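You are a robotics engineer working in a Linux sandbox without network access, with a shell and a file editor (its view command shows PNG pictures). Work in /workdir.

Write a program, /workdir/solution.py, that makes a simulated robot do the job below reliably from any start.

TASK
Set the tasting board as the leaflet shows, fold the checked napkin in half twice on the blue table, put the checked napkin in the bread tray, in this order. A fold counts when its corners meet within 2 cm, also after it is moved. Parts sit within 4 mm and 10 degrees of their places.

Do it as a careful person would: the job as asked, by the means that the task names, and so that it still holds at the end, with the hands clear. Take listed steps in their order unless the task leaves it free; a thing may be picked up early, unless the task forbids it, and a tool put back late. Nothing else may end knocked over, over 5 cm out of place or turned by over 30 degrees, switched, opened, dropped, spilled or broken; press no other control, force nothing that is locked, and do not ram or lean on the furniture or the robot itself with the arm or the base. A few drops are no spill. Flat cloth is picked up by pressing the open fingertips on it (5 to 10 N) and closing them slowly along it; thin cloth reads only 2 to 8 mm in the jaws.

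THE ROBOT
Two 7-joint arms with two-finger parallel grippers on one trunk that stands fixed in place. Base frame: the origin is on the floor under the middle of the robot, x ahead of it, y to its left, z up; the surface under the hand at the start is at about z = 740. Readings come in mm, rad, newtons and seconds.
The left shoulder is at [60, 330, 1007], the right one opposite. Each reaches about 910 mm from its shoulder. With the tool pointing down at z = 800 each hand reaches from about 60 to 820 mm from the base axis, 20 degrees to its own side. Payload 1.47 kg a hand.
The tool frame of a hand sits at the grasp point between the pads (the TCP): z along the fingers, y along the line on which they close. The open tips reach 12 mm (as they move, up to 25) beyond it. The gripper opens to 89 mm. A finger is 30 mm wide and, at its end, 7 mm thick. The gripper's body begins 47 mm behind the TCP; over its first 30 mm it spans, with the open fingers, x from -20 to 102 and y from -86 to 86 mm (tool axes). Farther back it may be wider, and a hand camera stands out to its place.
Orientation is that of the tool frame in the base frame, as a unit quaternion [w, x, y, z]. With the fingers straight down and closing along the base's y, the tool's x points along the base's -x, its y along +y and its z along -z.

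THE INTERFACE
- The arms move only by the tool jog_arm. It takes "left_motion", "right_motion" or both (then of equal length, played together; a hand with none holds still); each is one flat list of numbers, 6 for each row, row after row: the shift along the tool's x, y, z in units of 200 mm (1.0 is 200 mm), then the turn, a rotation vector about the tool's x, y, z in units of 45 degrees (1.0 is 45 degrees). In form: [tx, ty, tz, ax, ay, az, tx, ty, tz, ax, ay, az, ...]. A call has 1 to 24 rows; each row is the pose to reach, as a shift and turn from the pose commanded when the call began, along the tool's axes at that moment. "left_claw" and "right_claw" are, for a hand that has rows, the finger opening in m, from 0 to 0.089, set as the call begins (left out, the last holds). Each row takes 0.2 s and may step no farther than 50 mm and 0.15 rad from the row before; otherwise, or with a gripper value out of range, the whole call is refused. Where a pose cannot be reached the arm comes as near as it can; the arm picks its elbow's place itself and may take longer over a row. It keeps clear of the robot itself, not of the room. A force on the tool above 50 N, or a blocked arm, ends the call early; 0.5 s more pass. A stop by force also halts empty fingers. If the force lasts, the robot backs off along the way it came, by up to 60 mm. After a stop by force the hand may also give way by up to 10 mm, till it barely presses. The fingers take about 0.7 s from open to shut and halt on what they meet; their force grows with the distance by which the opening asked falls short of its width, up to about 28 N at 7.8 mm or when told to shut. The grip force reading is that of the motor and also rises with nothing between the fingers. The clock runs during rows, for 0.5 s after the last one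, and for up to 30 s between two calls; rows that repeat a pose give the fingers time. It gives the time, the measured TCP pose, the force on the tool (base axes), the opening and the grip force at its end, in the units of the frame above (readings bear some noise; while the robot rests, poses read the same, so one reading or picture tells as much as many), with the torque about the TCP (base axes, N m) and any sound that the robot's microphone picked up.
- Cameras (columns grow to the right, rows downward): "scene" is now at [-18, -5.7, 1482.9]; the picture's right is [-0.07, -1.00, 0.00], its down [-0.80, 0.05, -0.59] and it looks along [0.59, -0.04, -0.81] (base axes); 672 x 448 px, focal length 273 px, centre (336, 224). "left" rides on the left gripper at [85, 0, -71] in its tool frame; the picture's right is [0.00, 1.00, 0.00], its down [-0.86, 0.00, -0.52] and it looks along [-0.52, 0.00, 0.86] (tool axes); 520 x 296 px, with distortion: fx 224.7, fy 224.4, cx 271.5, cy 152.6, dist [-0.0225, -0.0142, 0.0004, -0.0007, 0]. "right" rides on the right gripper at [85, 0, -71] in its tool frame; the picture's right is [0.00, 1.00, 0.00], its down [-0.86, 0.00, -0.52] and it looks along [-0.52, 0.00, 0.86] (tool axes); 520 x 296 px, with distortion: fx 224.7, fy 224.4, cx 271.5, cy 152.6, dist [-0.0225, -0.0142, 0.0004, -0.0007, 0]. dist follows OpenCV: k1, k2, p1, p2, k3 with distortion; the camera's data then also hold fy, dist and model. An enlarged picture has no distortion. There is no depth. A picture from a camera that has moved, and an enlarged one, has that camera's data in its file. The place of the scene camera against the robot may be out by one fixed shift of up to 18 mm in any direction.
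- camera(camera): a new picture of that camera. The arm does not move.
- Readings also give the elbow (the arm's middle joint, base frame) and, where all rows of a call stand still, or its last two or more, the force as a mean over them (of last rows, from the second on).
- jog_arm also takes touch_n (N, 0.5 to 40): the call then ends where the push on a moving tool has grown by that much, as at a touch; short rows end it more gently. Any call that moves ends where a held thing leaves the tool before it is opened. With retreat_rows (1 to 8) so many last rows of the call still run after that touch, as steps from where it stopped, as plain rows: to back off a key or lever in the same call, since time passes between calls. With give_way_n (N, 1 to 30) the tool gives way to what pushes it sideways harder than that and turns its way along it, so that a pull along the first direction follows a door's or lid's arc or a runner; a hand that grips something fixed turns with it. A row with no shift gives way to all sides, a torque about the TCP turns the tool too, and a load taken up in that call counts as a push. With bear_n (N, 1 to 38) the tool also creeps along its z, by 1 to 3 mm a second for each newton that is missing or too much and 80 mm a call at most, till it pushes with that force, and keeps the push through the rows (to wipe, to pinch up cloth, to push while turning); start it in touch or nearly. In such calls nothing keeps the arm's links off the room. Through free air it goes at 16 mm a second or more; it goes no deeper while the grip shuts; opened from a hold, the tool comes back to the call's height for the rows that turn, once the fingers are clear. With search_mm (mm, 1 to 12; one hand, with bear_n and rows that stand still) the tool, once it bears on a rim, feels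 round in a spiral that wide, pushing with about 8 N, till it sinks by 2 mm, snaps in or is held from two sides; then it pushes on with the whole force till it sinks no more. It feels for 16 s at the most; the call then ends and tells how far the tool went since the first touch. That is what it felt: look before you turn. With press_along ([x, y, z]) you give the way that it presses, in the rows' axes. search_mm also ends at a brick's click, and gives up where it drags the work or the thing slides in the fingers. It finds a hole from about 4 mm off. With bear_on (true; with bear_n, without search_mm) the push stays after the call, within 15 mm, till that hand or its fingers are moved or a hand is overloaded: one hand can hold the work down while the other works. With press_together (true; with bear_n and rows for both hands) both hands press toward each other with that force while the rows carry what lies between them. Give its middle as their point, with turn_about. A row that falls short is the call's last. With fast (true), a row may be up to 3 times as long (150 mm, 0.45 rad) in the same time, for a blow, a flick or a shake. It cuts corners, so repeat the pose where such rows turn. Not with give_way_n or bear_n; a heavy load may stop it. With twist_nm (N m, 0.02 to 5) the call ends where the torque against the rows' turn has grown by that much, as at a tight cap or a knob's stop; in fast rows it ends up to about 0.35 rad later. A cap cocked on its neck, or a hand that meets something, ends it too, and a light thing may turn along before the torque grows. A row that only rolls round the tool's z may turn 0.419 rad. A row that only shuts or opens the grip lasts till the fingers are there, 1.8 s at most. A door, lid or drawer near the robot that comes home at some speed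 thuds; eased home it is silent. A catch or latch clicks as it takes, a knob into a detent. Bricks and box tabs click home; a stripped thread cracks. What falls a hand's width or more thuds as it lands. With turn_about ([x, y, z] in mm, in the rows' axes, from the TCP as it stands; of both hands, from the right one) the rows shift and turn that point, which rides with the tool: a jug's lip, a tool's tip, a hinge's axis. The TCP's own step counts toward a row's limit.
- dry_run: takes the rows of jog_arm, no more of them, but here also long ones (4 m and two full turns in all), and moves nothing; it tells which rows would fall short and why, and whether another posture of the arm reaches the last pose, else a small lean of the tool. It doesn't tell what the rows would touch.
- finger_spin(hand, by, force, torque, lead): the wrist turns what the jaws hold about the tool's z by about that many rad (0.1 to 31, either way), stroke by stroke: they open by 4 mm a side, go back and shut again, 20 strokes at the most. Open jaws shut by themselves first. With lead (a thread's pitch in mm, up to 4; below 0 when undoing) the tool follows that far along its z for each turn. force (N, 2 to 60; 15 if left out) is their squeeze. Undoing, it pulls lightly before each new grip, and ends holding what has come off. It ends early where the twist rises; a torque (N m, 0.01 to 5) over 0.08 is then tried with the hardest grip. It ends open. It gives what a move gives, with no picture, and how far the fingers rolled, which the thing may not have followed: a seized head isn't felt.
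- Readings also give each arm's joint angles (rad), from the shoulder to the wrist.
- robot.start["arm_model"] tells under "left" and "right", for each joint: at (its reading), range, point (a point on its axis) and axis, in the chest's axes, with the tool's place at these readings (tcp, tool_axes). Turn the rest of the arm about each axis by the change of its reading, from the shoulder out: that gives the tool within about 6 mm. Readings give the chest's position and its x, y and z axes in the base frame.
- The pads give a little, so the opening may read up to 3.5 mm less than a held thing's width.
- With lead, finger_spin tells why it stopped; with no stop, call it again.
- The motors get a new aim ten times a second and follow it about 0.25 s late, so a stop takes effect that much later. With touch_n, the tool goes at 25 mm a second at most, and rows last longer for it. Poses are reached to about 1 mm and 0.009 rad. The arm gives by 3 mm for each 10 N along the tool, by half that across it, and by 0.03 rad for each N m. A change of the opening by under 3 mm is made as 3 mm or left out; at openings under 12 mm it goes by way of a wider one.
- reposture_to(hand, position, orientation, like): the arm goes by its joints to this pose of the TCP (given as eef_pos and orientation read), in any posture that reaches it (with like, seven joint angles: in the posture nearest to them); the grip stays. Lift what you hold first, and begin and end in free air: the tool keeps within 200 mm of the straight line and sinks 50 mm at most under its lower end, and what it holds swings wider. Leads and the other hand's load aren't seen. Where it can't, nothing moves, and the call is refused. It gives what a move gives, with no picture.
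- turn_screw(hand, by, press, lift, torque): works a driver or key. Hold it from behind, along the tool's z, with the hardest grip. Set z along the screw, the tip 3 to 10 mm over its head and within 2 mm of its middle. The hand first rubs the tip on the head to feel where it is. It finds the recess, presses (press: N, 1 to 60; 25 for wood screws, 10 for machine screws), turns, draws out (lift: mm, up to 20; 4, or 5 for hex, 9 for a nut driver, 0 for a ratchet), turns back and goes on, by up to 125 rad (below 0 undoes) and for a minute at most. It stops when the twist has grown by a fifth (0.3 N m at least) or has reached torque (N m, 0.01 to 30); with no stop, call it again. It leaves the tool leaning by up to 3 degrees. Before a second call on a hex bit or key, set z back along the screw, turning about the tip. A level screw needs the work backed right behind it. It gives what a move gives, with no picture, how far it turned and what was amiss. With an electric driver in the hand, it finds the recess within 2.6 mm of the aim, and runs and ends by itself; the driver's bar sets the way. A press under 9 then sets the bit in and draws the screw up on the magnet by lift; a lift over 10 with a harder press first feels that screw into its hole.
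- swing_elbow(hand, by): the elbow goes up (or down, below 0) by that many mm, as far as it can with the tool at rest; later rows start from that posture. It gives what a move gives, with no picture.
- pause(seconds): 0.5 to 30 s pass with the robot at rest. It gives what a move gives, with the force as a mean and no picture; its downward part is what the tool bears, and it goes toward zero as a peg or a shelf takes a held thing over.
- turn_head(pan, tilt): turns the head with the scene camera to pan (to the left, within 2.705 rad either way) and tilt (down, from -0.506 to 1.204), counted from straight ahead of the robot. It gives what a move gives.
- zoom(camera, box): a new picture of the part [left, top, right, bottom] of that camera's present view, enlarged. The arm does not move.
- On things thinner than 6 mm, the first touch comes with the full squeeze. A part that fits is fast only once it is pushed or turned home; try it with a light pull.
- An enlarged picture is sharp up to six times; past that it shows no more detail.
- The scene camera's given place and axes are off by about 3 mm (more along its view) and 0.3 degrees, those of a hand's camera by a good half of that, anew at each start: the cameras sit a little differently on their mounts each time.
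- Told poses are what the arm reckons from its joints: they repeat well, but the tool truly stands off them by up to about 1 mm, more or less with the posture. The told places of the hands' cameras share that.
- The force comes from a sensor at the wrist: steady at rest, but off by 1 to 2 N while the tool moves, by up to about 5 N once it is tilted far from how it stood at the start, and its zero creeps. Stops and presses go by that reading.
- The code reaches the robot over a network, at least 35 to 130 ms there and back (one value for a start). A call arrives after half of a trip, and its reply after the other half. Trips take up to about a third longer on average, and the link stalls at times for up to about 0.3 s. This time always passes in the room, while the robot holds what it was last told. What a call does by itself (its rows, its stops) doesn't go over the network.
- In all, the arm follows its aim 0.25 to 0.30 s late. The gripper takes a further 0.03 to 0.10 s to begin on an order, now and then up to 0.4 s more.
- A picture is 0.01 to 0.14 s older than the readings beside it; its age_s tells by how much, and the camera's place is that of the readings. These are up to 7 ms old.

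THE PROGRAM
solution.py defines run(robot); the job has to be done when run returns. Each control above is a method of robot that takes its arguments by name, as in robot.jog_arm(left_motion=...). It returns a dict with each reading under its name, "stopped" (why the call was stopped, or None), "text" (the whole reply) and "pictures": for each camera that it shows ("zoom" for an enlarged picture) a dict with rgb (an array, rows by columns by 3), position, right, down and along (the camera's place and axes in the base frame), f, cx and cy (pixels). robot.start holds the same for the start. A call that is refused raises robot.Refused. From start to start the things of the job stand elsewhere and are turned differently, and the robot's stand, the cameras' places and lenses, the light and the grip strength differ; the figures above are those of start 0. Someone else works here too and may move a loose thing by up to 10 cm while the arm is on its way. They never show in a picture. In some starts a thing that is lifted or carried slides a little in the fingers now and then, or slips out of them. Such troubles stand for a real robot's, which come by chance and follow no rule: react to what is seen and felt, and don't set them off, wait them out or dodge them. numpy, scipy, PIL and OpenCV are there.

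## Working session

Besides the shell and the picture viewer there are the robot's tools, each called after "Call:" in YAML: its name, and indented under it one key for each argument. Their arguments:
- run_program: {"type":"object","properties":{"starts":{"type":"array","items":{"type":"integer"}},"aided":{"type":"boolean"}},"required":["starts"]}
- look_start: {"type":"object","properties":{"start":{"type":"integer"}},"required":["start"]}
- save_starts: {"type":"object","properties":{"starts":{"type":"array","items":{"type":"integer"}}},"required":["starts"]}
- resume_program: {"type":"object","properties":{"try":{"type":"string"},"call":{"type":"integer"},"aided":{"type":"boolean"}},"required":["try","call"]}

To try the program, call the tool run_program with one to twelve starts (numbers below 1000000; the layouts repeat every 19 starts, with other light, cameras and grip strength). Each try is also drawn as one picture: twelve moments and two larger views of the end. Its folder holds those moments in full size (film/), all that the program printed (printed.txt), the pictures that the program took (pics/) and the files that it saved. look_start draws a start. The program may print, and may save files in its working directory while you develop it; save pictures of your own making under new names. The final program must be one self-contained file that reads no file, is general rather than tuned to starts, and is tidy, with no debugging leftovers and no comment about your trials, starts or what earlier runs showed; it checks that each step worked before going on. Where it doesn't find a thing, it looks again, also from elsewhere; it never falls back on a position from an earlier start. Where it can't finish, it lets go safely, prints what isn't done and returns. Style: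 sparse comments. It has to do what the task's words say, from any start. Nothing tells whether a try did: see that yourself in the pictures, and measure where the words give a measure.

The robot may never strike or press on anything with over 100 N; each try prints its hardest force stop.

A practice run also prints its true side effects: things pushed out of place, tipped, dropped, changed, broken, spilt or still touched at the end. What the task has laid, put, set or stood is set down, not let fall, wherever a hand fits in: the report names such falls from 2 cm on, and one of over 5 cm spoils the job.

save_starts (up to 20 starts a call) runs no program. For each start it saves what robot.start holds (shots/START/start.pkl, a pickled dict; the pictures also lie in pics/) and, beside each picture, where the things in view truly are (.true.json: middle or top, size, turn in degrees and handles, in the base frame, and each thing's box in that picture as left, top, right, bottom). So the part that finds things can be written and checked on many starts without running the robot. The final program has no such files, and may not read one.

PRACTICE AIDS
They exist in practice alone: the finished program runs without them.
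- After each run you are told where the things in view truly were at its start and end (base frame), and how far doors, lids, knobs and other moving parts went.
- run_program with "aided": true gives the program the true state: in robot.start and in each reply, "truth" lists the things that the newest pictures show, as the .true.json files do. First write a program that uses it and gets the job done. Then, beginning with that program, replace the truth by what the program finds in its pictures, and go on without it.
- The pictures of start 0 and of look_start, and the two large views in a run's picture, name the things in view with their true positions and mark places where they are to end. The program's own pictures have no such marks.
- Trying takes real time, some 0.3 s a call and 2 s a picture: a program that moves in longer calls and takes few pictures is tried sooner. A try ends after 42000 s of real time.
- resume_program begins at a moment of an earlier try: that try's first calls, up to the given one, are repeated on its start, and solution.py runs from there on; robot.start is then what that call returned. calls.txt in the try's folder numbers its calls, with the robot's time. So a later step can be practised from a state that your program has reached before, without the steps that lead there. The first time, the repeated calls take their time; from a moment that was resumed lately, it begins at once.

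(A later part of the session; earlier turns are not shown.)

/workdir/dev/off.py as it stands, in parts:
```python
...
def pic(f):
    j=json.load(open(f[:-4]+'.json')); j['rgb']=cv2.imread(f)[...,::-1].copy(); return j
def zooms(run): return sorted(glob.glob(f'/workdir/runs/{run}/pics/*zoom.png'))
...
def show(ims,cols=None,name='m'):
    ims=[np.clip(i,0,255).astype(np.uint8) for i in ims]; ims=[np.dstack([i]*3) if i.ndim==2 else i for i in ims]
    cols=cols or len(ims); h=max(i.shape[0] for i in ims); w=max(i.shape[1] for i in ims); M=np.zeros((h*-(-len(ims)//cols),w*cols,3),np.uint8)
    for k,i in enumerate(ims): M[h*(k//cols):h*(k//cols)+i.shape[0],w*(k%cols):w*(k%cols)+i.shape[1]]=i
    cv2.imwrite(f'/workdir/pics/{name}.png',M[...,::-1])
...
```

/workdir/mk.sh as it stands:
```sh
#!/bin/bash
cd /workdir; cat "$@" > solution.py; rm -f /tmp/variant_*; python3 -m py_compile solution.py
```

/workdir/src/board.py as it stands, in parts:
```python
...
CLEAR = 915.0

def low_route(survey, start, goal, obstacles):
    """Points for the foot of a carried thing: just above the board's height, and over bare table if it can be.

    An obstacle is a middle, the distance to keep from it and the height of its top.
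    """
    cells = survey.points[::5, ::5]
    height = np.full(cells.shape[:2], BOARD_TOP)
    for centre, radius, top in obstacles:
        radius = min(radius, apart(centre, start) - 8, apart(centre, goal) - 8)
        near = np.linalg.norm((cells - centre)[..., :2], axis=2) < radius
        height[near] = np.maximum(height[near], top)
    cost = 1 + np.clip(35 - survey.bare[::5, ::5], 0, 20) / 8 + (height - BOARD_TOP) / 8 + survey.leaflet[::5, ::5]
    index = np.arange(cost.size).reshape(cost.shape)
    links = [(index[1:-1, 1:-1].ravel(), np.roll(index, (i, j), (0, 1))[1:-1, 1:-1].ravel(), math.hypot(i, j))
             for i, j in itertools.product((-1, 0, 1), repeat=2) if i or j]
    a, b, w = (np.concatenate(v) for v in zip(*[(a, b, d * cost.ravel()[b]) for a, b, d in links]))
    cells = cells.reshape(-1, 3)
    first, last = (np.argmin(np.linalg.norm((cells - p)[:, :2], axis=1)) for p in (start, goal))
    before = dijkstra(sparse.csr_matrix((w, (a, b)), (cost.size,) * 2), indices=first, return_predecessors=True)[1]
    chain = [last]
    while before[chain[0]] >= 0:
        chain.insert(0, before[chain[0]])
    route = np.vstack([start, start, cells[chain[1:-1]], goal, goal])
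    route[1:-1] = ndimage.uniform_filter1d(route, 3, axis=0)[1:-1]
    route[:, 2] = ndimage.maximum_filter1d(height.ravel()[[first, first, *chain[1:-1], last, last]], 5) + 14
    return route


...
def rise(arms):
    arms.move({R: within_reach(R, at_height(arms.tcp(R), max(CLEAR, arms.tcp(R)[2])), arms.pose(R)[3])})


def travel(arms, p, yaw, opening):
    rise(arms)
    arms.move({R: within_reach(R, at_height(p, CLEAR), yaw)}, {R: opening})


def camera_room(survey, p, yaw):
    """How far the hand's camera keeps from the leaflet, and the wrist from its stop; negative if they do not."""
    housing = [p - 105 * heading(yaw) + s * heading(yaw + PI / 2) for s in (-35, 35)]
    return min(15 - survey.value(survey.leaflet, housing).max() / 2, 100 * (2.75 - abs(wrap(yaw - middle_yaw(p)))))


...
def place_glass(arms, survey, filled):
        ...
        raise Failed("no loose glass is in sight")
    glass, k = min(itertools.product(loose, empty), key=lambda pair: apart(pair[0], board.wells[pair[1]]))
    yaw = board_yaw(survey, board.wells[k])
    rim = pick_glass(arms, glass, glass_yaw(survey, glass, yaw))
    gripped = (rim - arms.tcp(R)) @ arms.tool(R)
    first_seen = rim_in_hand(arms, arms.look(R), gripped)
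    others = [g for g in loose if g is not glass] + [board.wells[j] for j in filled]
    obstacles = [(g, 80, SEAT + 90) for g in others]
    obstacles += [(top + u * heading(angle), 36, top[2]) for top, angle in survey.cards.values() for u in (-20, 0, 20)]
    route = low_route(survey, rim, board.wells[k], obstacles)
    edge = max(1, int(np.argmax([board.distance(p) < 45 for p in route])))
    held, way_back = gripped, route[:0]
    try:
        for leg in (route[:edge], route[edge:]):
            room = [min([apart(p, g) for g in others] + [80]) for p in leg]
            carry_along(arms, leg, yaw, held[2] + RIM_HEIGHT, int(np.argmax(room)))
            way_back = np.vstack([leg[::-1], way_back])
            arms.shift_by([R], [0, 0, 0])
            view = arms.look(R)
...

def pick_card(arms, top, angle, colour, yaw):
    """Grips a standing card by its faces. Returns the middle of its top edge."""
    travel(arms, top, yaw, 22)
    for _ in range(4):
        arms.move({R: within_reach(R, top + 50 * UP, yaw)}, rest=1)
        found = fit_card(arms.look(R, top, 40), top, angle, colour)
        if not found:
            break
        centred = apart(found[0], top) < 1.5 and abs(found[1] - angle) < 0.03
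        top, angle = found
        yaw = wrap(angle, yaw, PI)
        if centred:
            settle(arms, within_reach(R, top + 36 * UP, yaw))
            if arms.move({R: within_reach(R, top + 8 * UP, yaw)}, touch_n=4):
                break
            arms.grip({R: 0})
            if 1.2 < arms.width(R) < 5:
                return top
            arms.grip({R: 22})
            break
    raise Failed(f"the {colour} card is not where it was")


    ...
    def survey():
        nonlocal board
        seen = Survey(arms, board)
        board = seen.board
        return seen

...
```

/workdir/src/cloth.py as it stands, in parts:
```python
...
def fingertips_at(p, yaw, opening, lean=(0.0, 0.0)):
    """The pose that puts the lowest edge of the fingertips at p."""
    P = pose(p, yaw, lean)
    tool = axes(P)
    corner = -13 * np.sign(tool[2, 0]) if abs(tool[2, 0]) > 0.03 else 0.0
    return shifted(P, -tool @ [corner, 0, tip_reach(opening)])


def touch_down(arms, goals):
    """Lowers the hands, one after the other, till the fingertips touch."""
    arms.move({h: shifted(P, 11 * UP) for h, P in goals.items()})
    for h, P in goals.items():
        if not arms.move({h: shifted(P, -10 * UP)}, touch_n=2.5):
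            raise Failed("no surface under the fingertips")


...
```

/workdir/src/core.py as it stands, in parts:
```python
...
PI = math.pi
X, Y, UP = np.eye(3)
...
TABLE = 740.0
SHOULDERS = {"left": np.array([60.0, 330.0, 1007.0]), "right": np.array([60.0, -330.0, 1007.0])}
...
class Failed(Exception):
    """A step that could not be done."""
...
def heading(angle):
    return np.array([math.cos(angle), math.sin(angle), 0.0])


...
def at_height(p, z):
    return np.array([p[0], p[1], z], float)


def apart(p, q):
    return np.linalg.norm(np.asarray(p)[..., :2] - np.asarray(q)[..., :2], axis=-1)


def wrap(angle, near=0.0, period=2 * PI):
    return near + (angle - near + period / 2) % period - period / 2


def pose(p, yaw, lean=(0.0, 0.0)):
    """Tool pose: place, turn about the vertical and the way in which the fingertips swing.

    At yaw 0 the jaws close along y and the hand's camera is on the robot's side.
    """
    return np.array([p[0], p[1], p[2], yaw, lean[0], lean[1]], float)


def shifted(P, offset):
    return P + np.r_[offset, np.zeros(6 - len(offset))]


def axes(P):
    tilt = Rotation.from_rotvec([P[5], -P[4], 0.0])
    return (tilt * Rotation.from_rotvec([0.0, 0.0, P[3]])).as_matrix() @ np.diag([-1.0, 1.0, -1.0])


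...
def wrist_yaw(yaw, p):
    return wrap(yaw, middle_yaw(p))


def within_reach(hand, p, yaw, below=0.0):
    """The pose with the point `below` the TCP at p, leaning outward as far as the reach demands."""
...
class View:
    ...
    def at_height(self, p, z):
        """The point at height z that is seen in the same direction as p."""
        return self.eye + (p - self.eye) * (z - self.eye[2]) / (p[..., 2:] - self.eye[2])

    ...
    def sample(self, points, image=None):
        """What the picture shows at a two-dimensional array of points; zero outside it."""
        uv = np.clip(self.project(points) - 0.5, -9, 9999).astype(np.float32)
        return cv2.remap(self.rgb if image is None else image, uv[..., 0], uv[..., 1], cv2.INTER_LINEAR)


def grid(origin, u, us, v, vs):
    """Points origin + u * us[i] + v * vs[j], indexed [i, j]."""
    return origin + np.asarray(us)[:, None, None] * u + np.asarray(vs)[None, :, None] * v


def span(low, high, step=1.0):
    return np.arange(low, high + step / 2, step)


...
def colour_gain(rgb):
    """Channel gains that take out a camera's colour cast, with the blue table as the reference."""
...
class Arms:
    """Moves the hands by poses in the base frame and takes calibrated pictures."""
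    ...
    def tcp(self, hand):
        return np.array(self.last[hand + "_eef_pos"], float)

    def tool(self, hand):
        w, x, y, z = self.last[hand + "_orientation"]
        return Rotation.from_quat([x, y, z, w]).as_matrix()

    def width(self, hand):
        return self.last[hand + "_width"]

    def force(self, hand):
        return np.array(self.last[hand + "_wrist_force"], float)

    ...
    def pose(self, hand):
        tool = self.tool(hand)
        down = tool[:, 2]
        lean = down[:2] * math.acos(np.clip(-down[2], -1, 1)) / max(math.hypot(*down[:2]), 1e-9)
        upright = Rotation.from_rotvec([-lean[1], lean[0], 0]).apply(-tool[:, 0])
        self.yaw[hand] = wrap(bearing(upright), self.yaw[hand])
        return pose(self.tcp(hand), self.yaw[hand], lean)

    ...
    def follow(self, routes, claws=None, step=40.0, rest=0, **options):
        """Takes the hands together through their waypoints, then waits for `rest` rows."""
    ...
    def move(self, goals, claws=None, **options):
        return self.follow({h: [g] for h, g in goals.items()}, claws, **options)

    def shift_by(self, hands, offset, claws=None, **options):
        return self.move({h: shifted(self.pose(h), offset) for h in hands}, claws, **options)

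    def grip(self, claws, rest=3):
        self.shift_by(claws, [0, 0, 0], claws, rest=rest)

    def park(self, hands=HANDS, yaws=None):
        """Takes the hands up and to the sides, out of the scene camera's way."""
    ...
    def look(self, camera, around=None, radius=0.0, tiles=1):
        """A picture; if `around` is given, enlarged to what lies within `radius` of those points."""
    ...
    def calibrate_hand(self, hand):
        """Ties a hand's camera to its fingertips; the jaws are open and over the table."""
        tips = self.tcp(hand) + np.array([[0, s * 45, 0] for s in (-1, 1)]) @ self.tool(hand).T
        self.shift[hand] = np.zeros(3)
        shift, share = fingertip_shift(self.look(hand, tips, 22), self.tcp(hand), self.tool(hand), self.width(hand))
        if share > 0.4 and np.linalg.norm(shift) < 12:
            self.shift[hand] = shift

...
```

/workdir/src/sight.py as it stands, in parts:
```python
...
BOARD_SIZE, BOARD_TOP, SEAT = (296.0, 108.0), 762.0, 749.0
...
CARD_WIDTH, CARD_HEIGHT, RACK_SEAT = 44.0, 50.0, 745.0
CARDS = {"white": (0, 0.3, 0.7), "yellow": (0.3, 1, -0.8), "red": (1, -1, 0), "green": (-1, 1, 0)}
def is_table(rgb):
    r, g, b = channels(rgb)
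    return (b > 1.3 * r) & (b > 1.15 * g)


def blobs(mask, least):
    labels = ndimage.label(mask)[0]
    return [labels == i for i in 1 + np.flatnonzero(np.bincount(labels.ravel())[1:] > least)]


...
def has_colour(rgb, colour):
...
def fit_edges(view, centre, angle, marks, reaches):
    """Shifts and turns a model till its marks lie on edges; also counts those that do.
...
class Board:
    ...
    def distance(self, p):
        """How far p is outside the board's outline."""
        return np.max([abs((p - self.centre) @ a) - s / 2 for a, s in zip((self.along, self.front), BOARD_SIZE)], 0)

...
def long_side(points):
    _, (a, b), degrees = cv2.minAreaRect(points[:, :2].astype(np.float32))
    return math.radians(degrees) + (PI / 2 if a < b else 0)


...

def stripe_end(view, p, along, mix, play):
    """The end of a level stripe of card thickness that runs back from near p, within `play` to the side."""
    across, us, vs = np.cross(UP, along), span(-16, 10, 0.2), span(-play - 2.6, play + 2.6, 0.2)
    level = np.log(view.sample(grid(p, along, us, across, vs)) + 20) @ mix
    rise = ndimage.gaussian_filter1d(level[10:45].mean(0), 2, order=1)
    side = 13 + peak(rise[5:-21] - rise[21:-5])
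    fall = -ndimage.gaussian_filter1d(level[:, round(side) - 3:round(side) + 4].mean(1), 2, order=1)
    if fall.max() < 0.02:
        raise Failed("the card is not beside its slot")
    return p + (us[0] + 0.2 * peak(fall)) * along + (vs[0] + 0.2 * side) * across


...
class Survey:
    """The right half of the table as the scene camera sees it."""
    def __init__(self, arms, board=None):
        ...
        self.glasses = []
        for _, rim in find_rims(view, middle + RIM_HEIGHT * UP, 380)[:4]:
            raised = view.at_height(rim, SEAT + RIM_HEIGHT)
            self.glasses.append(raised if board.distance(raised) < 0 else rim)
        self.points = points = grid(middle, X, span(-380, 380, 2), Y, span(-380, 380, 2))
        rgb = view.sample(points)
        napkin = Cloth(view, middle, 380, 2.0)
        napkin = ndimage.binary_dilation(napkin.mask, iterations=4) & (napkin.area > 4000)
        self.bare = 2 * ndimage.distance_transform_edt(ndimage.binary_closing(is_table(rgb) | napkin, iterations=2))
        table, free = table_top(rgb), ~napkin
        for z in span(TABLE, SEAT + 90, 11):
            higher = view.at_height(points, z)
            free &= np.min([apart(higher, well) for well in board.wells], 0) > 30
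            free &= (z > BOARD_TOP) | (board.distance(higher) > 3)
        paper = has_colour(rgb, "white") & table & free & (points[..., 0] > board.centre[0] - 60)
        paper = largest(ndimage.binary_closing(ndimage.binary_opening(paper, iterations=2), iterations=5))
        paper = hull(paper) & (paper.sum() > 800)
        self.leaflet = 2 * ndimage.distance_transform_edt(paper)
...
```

```bash
cd /workdir && python3 - <<'E'
p='src/sight.py'; s=open(p).read()
s=s.replace('''def stripe_end(''','''def card_face(view, near, colour):
    """The points of the table's level at which a picture shows the card's colour."""
    points = grid(at_height(near, TABLE + 3), X, span(-70, 70), Y, span(-70, 70))
    mask = ndimage.binary_opening(has_colour(view.sample(points), colour), iterations=2)
    patches = [points[m] for m in blobs(ndimage.binary_closing(mask, iterations=2), 300)]
    return min(patches, key=lambda p: apart(p.mean(0), near)) if patches else None


def fit_flat_card(view, face, colour):
    """The middle of a card that lies flat on the bare table and the way to its top, where the print is; or None."""
    fall = -np.array(CARDS[colour])
    marks = [([s * CARD_HEIGHT / 2, v, 0], s * X, fall) for s in (-1, 1) for v in span(-18, 18, 3)]
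    marks += [([u, s * CARD_WIDTH / 2, 0], s * Y, fall) for s in (-1, 1) for u in span(-18, 18, 3)]
    fits = [fit_edges(view, face.mean(0), long_side(face) + a, marks, (7, 3, 2)) for a in (0, PI / 2)]
    middle, angle, count = max(fits, key=lambda fit: fit[2])
    up, side = heading(angle), heading(angle + PI / 2)
    around = is_table(view.sample(grid(middle, up, span(-30, 30, 3), side, [-40, -30, 30, 40])))
    if count < 32 or around.mean() < 0.8:
        return None
    face = np.log(view.sample(grid(middle, up, span(-21, 21, 0.5), side, span(-18, 18, 0.5))) + 6)
    ink = np.square(face - np.median(face, (0, 1))).sum((1, 2))
    return middle, angle + (PI if ink[:42].sum() > ink[43:].sum() else 0)


def stripe_end(''')
s=s.replace('''        self.bare = 2 * ndimage.distance_transform_edt(ndimage.binary_closing(is_table(rgb) | napkin, iterations=2))
''','''        self.bare = 2 * ndimage.distance_transform_edt(ndimage.binary_closing(is_table(rgb), iterations=2))
''')
open(p,'w').write(s)

p='src/board.py'; s=open(p).read()
i=s.index("def low_route("); j=s.index("    index = np.arange(cost.size)")
s=s[:i]+'''def low_route(survey, start, goal, obstacles, wary=2.5):
    """Points for the foot of a carried thing: low, and over bare table if it can be, so that a slip does no harm.

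    An obstacle is a middle, the distance to keep from it and the height of its top.
    """
    cells, bare = survey.points[::5, ::5], survey.bare[::5, ::5]
    raised = (survey.board.distance(cells) < 35) | (bare < 22) & (apart(cells, start) > 70)
    height = np.where(raised, BOARD_TOP, TABLE)
    for centre, radius, top in obstacles:
        near = apart(cells, centre) < min(radius, apart(centre, start) - 8, apart(centre, goal) - 8)
        height[near] = np.maximum(height[near], top)
    cost = 1 + wary * np.clip(1 - bare / 45, 0, 1) + np.maximum(height - BOARD_TOP, 0) / 8 + survey.leaflet[::5, ::5]
'''+s[j:]
s=s.replace("obstacles += [(top + u * heading(angle), 36, top[2])","obstacles += [(top + u * heading(angle), 44, top[2])")
s=s.replace("board.distance(p) < 45 for p in route","board.distance(p) < 60 for p in route")
s=s.replace('''def pick_card(''','''def hand_room(survey, route, yaw):
    """How far the hand's body keeps from the glasses and the leaflet while the fingertips are on the table."""
    offsets = np.reshape(survey.board.wells, (-1, 1, 3)) - route
    gaps = np.hypot(np.maximum(np.abs(offsets @ heading(yaw) + 41) - 61, 0),
                    np.maximum(np.abs(offsets @ heading(yaw + PI / 2)) - 55, 0))
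    return min(gaps.min() - 28, *(camera_room(survey, p, yaw) + 5 for p in route))


def roomy_yaw(survey, route, yaws):
    return max((wrist_yaw(yaw, route[0]) for yaw in yaws),
               key=lambda yaw: min(hand_room(survey, np.array(route), yaw), 15) - abs(yaw - PI))


def clear_spot(survey, others):
    """A place on the bare table with room for a leaning hand to its left and right."""
    cells = survey.points[::5, ::5]
    room = 2.0 * survey.bare[::5, ::5].clip(0, 50) - np.abs(apart(cells, SHOULDERS[R]) - 440) / 10
    for p in others + survey.board.wells + survey.board.slots:
        offset = p - cells
        room = np.minimum(room, np.hypot(offset[..., 0], offset[..., 1] - offset[..., 1].clip(-150, 230)) - 20)
    return cells.reshape(-1, 3)[room.argmax()]


def look_at_card(arms, near, yaw, colour, opening):
    travel(arms, near, yaw, opening)
    arms.move({R: within_reach(R, at_height(near + 20 * heading(yaw), 870), yaw)}, rest=1)
    view = arms.look(R, at_height(near, TABLE), 55)
    face = card_face(view, near, colour)
    if face is None:
        raise Failed(f"the {colour} card is not where it was")
    return face.mean(0), fit_flat_card(view, face, colour)


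def drag_card(arms, survey, middle, spot):
    """Draws a fallen card into the open under the shut fingertips."""
    route = low_route(survey, middle, spot, [(well, 90, SEAT + 90) for well in survey.board.wells], wary=30)
    yaw = roomy_yaw(survey, route, span(0, 6.2, PI / 12))
    travel(arms, middle, yaw, 0)
    arms.move({R: within_reach(R, at_height(middle, SEAT + 95), yaw, 25)})
    if not arms.move({R: within_reach(R, at_height(middle, TABLE - 5), yaw, 25)}, touch_n=2.5) or arms.tcp(R)[2] > 815:
        raise Failed("the fallen card is out of reach")
    arms.shift_by([R], [0, 0, 0], rest=4, bear_n=4)
    for leg in np.array_split(route, math.ceil(len(route) / 10)):
        z = arms.tcp(R)[2] + 25 * arms.tool(R)[2, 2]
        arms.follow({R: [within_reach(R, at_height(p, z), yaw, 25) for p in leg]}, step=6, bear_n=4)


def grip_edges(arms, goal):
    """Takes a flat card by its side edges with the fingertips on the table."""
    arms.move({R: shifted(goal, 50 * UP)}, {R: 54})
    touch_down(arms, {R: goal})
    arms.shift_by([R], [0, 0, 0], rest=3, bear_n=2)
    arms.shift_by([R], 1.0 * UP)
    arms.grip({R: 36})
    if arms.width(R) < 39:
        raise Failed("the card is not in the hand")


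def stand_card(arms, survey, colour):
    """Stands a fallen card on the table again. Returns the middle of its top edge and its direction."""
    near = at_height(survey.view.at_height(survey.cards[colour][0] - 20 * UP, TABLE + 8), TABLE)
    spot = clear_spot(survey, [top for c, (top, _) in survey.cards.items() if c != colour])
    for _ in range(6):
        middle, flat = look_at_card(arms, near, roomy_yaw(survey, [near], span(0, 6.2, PI / 12)), colour, 54)
        near = spot
        if flat and apart(middle, spot) < 20 and abs(wrap(flat[1] - PI / 2)) < 0.15:
            break
        yaw = flat and roomy_yaw(survey, [middle], [flat[1], flat[1] + PI])
        if not flat or hand_room(survey, middle[None], yaw) < 25 - 20 * (apart(middle, spot) < 20):
            drag_card(arms, survey, middle, spot)
            continue
        travel(arms, middle, yaw, 54)
        grip_edges(arms, fingertips_at(at_height(flat[0], TABLE), yaw, 54))
        height = arms.tcp(R)[2]
        arms.shift_by([R], 40 * UP)
        arms.move({R: pose(at_height(spot, height + 40), wrist_yaw(yaw + PI / 2 - flat[1], spot))})
        arms.shift_by([R], -42 * UP, touch_n=2.5)
        arms.grip({R: 54})
    else:
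        raise Failed(f"the {colour} card cannot be laid flat")
    middle, up = flat[0], heading(flat[1])
    goal = fingertips_at(at_height(middle + 12 * up, TABLE), flat[1], 54, -1.0 * up[:2])
    travel(arms, middle, flat[1], 54)
    arms.move({R: shifted(goal, 130 * UP)})
    grip_edges(arms, goal)
    foot = (middle - CARD_HEIGHT / 2 * up - 1.5 * UP - arms.tcp(R)) @ arms.tool(R)
    now = arms.pose(R)
    upright = shifted(now, np.r_[0, 0, 0, 0, PI / 2 * up[:2]])
    turn = [now + t * (upright - now) for t in np.linspace(0, 1, 14)]
    arms.follow({R: [pose(middle + 25 * UP - axes(P) @ foot, P[3], P[4:]) for P in turn]}, step=15)
    arms.shift_by([R], -36 * UP, touch_n=2, step=4)
    arms.shift_by([R], [0, 0, 0], rest=4, bear_n=2)
    arms.grip({R: 56})
    arms.shift_by([R], 70 * UP, step=15)
    return at_height(middle, TABLE + CARD_HEIGHT), flat[1] - PI / 2


def pick_card(''')
open(p,'w').write(s)
E
grep -n "" runs/060_start3/calls.txt | sed -n '195,215p' | tr '\n' ';'
cat > dev/m_flat.py <<'E'

_ff=fit_flat_card
def fit_flat_card(v,f,c):
    r=_ff(v,f,c); print('face',f.mean(0).round(),len(f),r and (r[0].round(1),round(math.degrees(r[1])))); return r
_ge=grip_edges
def grip_edges(arms,g):
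    try: _ge(arms,g)
    finally: print('edges',arms.width(R),(arms.tcp(R)-g[:3]).round(1))
def drop(arms,s,colour,where,yaw):
    top,angle=s.cards[colour]
    top=pick_card(arms,top,wrap(angle,-PI/2,PI),colour,1.5*PI)
    rise(arms); arms.move({R:within_reach(R,at_height(where,CLEAR),yaw)})
    arms.move({R:pose(where+58*UP,yaw,0.15*heading(yaw+PI/2)[:2])}); arms.grip({R:40}); rise(arms)
def run(robot):
    arms = Arms(robot); arms.yaw[R]=1.5*PI; rise(arms); arms.park([R],{R:1.5*PI}); arms.lens['scene']=robot.camera(camera='scene')['pictures']['scene']
    try:
        s=Survey(arms); drop(arms,s,'yellow',np.array([430,-450,750.]),4.0)
        s=Survey(arms,s.board); print(s.cards['yellow'])
        print(stand_card(arms,s,'yellow')); rise(arms); arms.look('scene')
    except (Failed, robot.Refused) as e: print('FAILED', e)
E
grep -n "self.lens = \|self.gain" src/core.py
```

```text
195:195 228.8 s zoom;196:196 228.8 s zoom;197:197 230.5 s jog_arm;198:198 235.9 s jog_arm;199:199 236.7 s jog_arm;200:200 237.9 s jog_arm;201:201 237.9 s zoom;202:202 238.9 s jog_arm;203:203 239.0 s zoom;204:204 240.0 s jog_arm;205:205 241.0 s jog_arm;206:206 241.9 s jog_arm;207:207 242.9 s jog_arm;208:208 244.7 s jog_arm;209:209 246.4 s jog_arm;210:210 247.7 s jog_arm;211:211 253.1 s jog_arm;212:212 258.4 s jog_arm;213:213 261.4 s jog_arm;214:214 262.4 s jog_arm;215:215 262.5 s camera;211:        self.lens = {c: self.last["pictures"][c] for c in HANDS + ("scene",)}
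212:        self.gain = {c: colour_gain(p["rgb"]) for c, p in self.lens.items()}
331:        view.rgb *= self.gain[camera]
```

```bash
cd /workdir && cat > dev/resumed.py <<'E'


class Resumed:
    def __init__(s, robot):
        s.r = robot; pics = {c: robot.camera(camera=c)['pictures'][c] for c in ('scene', 'left', 'right')}
        s.start = dict(robot.pause(seconds=0.5), pictures=pics)
    def __getattr__(s, k): return getattr(s.r, k)
def variant(n):
    import os
    k=0
    while True:
        try: os.close(os.open(f'/tmp/variant_{k}',os.O_CREAT|os.O_EXCL)); return k%n
        except FileExistsError: k+=1
E
python3 - <<'E'
p='/workdir/dev/m_flat.py'; s=open(p).read()
i=s.index("    arms = Arms(robot)"); j=s.index("    try:\n        s=Survey")
s=s[:i]+"    arms = Arms(Resumed(robot)); arms.move({R:pose([450,-400,950],1.5*PI)},{R:89},rest=3); arms.gain[R]=colour_gain(robot.camera(camera=R)['pictures'][R]['rgb']); arms.calibrate_hand(R)\n"+s[j:]
open(p,'w').write(s)
E
./mk.sh src/core.py src/cloth.py src/sight.py src/board.py dev/resumed.py dev/m_flat.py
```

```text
(no output)
```

Call:
resume_program:
  try: "060_start3"
  call: 196

```text
start 3: the program ran to its end; ended at 381 s after 95 calls; force stops 0; side effects: none; picture: runs/061_start3/film.png
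truly, at the start (base frame, mm): beer tasting board middle [560.0, -363.0, 751.0], turned 84.0 degrees; tasting glass middle [421.0, -231.0, 784.0], turned -117.0 degrees; wheat beer card middle [320.0, -408.0, 770.0], turned -90.0 degrees; tasting glass middle [411.0, -433.0, 784.0], turned 49.0 degrees; pale beer card middle [320.0, -276.0, 770.0], turned -90.0 degrees; tasting glass middle [495.0, -581.0, 784.0], turned -148.0 degrees; amber beer card middle [320.0, -474.0, 770.0], turned -90.0 degrees; tasting glass middle [243.0, -188.0, 784.0], turned 128.0 degrees; hoppy beer card middle [320.0, -342.0, 770.0], turned -90.0 degrees; checked napkin middle [515.0, -3.0, 740.0], its own corners [[330.0, 184.0, 741.0], [331.0, -179.0, 741.0], [691.0, -184.0, 741.0], [690.0, 179.0, 741.0]], 100% lying open; blue table top [595.0, -30.0, 740.0], turned -90.0 degrees; bread tray top [434.0, 385.0, 745.0], turned -77.0 degrees; bread tray middle [434.0, 385.0, 755.0], turned -77.0 degrees; leaflet middle [802.0, -252.0, 873.0], turned -92.0 degrees
truly, at the end (base frame, mm): beer tasting board middle [560.0, -363.0, 751.0], turned 84.0 degrees; tasting glass middle [533.0, -467.0, 793.0], turned 49.0 degrees; pale beer card middle [279.0, -87.0, 741.0], turned 180.0 degrees; hoppy beer card middle [320.0, -342.0, 770.0], turned -90.0 degrees; checked napkin middle [515.0, -3.0, 740.0], its own corners [[330.0, 184.0, 741.0], [331.0, -179.0, 741.0], [691.0, -184.0, 741.0], [690.0, 179.0, 741.0]], 100% lying open; blue table top [595.0, -30.0, 740.0], turned -90.0 degrees; bread tray top [434.0, 385.0, 745.0], turned -77.0 degrees; bread tray middle [434.0, 385.0, 755.0], turned -77.0 degrees; domed lid middle [480.0, 835.0, 748.0], turned -90.0 degrees; strawberry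 tiramisu cup middle [480.0, 925.0, 770.0], turned -50.0 degrees; domed lid middle [570.0, 835.0, 748.0], turned -90.0 degrees
(array([ 395.12450607, -431.91677742,  795.        ]), 2.4329663670424404)
face [ 422. -445.  743.] 2108 (array([ 422. , -444.4,  743. ]), 139)
face [300. -66. 743.] 1984 (array([299.7, -65.1, 743. ]), 150)
face [282. -60. 743.] 1955 (array([281.3, -59.7, 743. ]), 150)
edges 43.9 [0.4 0.4 1.3]
face [279. -61. 743.] 2024 (array([278.8, -60.3, 743. ]), 90)
edges 43.9 [-0.1 -1.2  2.2]
(array([278.81435183, -60.30987219, 790.        ]), np.float64(-0.0008231538031742147))
```

```bash
cd /workdir && ls runs/061_start3/film | head -20 | tr '\n' ' '; ls runs/061_start3/pics | grep png | tr '\n' ' '; tail -22 runs/061_start3/calls.txt | tr '\n' ';'
```

```text
00_0s.png 01_27s.png 02_50s.png 03_73s.png 04_95s.png 05_121s.png 06_145s.png 07_182s.png 08_227s.png 09_269s.png 10_341s.png 11_381s.png 228_zoom.png 229_scene.png 230_left.png 231_right.png 234_right.png 235_zoom.png 237_zoom.png 238_zoom.png 239_zoom.png 240_zoom.png 245_zoom.png 247_zoom.png 261_zoom.png 262_zoom.png 263_zoom.png 264_zoom.png 269_zoom.png 286_zoom.png 297_zoom.png 314_zoom.png 332_scene.png 270 347.1 s jog_arm;271 348.6 s jog_arm;272 350.0 s jog_arm;273 353.2 s jog_arm;274 354.4 s jog_arm;275 354.5 s zoom;276 355.5 s jog_arm;277 358.7 s jog_arm;278 360.9 s jog_arm;279 361.9 s jog_arm;280 362.9 s jog_arm;281 364.2 s jog_arm;282 365.6 s jog_arm;283 366.4 s jog_arm;284 368.0 s jog_arm;285 371.8 s jog_arm;286 374.0 s jog_arm;287 375.6 s jog_arm;288 377.2 s jog_arm;289 378.8 s jog_arm;290 380.5 s jog_arm;291 380.5 s camera;
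```

View /workdir/runs/061_start3/film.png

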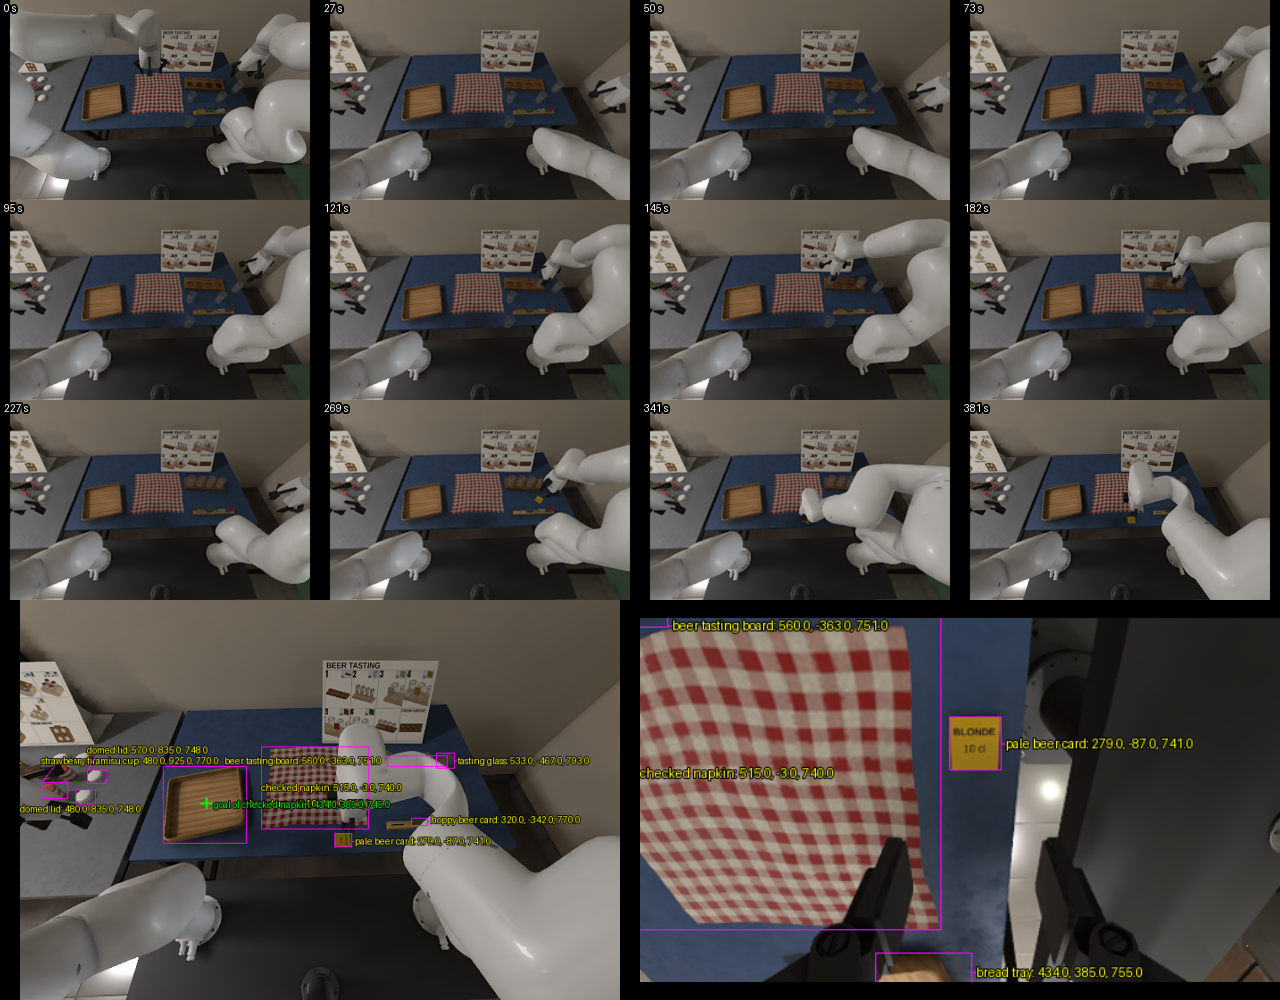

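```bash
cd /workdir && cat > dev/m_flat2.py <<'E'

def run(robot):
    arms = Arms(Resumed(robot)); arms.yaw[R]=PI/2
    middle=np.array([278.8,-60.3,743.]); up=Y
    snap=lambda t: (arms.look('scene',middle+30*UP,10), print(t,arms.pose(R).round(3),arms.width(R),arms.force(R)))
    snap('gripped')
    foot = (middle - CARD_HEIGHT / 2 * up - 1.5 * UP - arms.tcp(R)) @ arms.tool(R)
    now = arms.pose(R)
    upright = shifted(now, np.r_[0, 0, 0, 0, PI / 2 * up[:2]])
    turn = [now + t * (upright - now) for t in np.linspace(0, 1, 14)]
    arms.move({R: pose(middle + 25 * UP - axes(now) @ foot, now[3], now[4:])}); snap('lift')
    arms.follow({R: [pose(middle + 25 * UP - axes(P) @ foot, P[3], P[4:]) for P in turn]}, step=15); snap('turned')
    print(arms.shift_by([R], -36 * UP, touch_n=2, step=4)); snap('touch')
    arms.shift_by([R], [0, 0, 0], rest=4, bear_n=2); snap('bear')
    arms.grip({R: 56}); snap('open')
    arms.shift_by([R], 70 * UP, step=15); snap('up')
E
./mk.sh src/core.py src/cloth.py src/sight.py src/board.py dev/resumed.py dev/m_flat2.py
```

```text
(no output)
```

Call:
resume_program:
  try: "061_start3"
  call: 284

```text
start 3: the program ran to its end; ended at 381 s after 17 calls; force stops 0; side effects: none; picture: runs/062_start3/film.png
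truly, at the start (base frame, mm): beer tasting board middle [560.0, -363.0, 751.0], turned 84.0 degrees; tasting glass middle [421.0, -231.0, 784.0], turned -117.0 degrees; wheat beer card middle [320.0, -408.0, 770.0], turned -90.0 degrees; tasting glass middle [411.0, -433.0, 784.0], turned 49.0 degrees; pale beer card middle [320.0, -276.0, 770.0], turned -90.0 degrees; tasting glass middle [495.0, -581.0, 784.0], turned -148.0 degrees; amber beer card middle [320.0, -474.0, 770.0], turned -90.0 degrees; tasting glass middle [243.0, -188.0, 784.0], turned 128.0 degrees; hoppy beer card middle [320.0, -342.0, 770.0], turned -90.0 degrees; checked napkin middle [515.0, -3.0, 740.0], its own corners [[330.0, 184.0, 741.0], [331.0, -179.0, 741.0], [691.0, -184.0, 741.0], [690.0, 179.0, 741.0]], 100% lying open; blue table top [595.0, -30.0, 740.0], turned -90.0 degrees; bread tray top [434.0, 385.0, 745.0], turned -77.0 degrees; bread tray middle [434.0, 385.0, 755.0], turned -77.0 degrees; leaflet middle [802.0, -252.0, 873.0], turned -92.0 degrees
truly, at the end (base frame, mm): beer tasting board middle [560.0, -363.0, 751.0], turned 84.0 degrees; tasting glass middle [555.0, -252.0, 793.0], turned -117.0 degrees; tasting glass middle [533.0, -467.0, 793.0], turned 49.0 degrees; pale beer card middle [279.0, -61.0, 765.0], turned -180.0 degrees; tasting glass middle [540.0, -395.0, 793.0], turned -148.0 degrees; tasting glass middle [547.0, -324.0, 793.0], turned 128.0 degrees; checked napkin middle [515.0, -3.0, 740.0], its own corners [[330.0, 184.0, 741.0], [331.0, -179.0, 741.0], [691.0, -184.0, 741.0], [690.0, 179.0, 741.0]], 100% lying open; blue table top [595.0, -30.0, 740.0], turned -90.0 degrees; bread tray top [434.0, 385.0, 745.0], turned -77.0 degrees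; bread tray middle [434.0, 385.0, 755.0], turned -77.0 degrees; domed lid middle [480.0, 835.0, 748.0], turned -90.0 degrees; strawberry tiramisu cup middle [480.0, 925.0, 770.0], turned -50.0 degrees; domed lid middle [570.0, 835.0, 748.0], turned -90.0 degrees
gripped [ 2.790e+02 -3.750e+01  7.655e+02  1.569e+00 -4.000e-03 -1.000e+00] 43.9 [-0.7  0.4  3.1]
lift [ 2.789e+02 -1.300e+01  7.908e+02  1.569e+00 -4.000e-03 -1.000e+00] 43.9 [-0.1  0.4 -0.5]
turned [ 2.786e+02 -8.410e+01  8.164e+02  1.571e+00 -3.000e-03  5.740e-01] 43.9 [-0.8 -0.2 -0.1]
stopped in row 9 (right hand): the force on the tool changed by as much as was asked; the commanded pose now lies on the row's line, as far along as the tool got
touch [ 2.793e+02 -8.340e+01  7.889e+02  1.569e+00 -2.000e-03  5.730e-01] 43.9 [-0.8  0.   0.9]
bear [ 2.794e+02 -8.360e+01  7.888e+02  1.571e+00 -4.000e-03  5.750e-01] 43.9 [-1.4 -0.5  3.8]
open [ 2.793e+02 -8.370e+01  7.885e+02  1.571e+00 -4.000e-03  5.750e-01] 56.2 [-0.5 -0.2  0. ]
up [ 2.781e+02 -8.350e+01  8.586e+02  1.569e+00 -1.000e-03  5.720e-01] 56.2 [-0.7 -0.1  0. ]
```

```bash
cd /workdir && python3 - <<'E'
import sys; sys.path.insert(0,'dev')
from off import *
F=zooms('062_start3'); show([pic(f)['rgb'][60:400,200:480]*1.5 for f in F[-5:]],5)
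E
```

```text
(no output)
```

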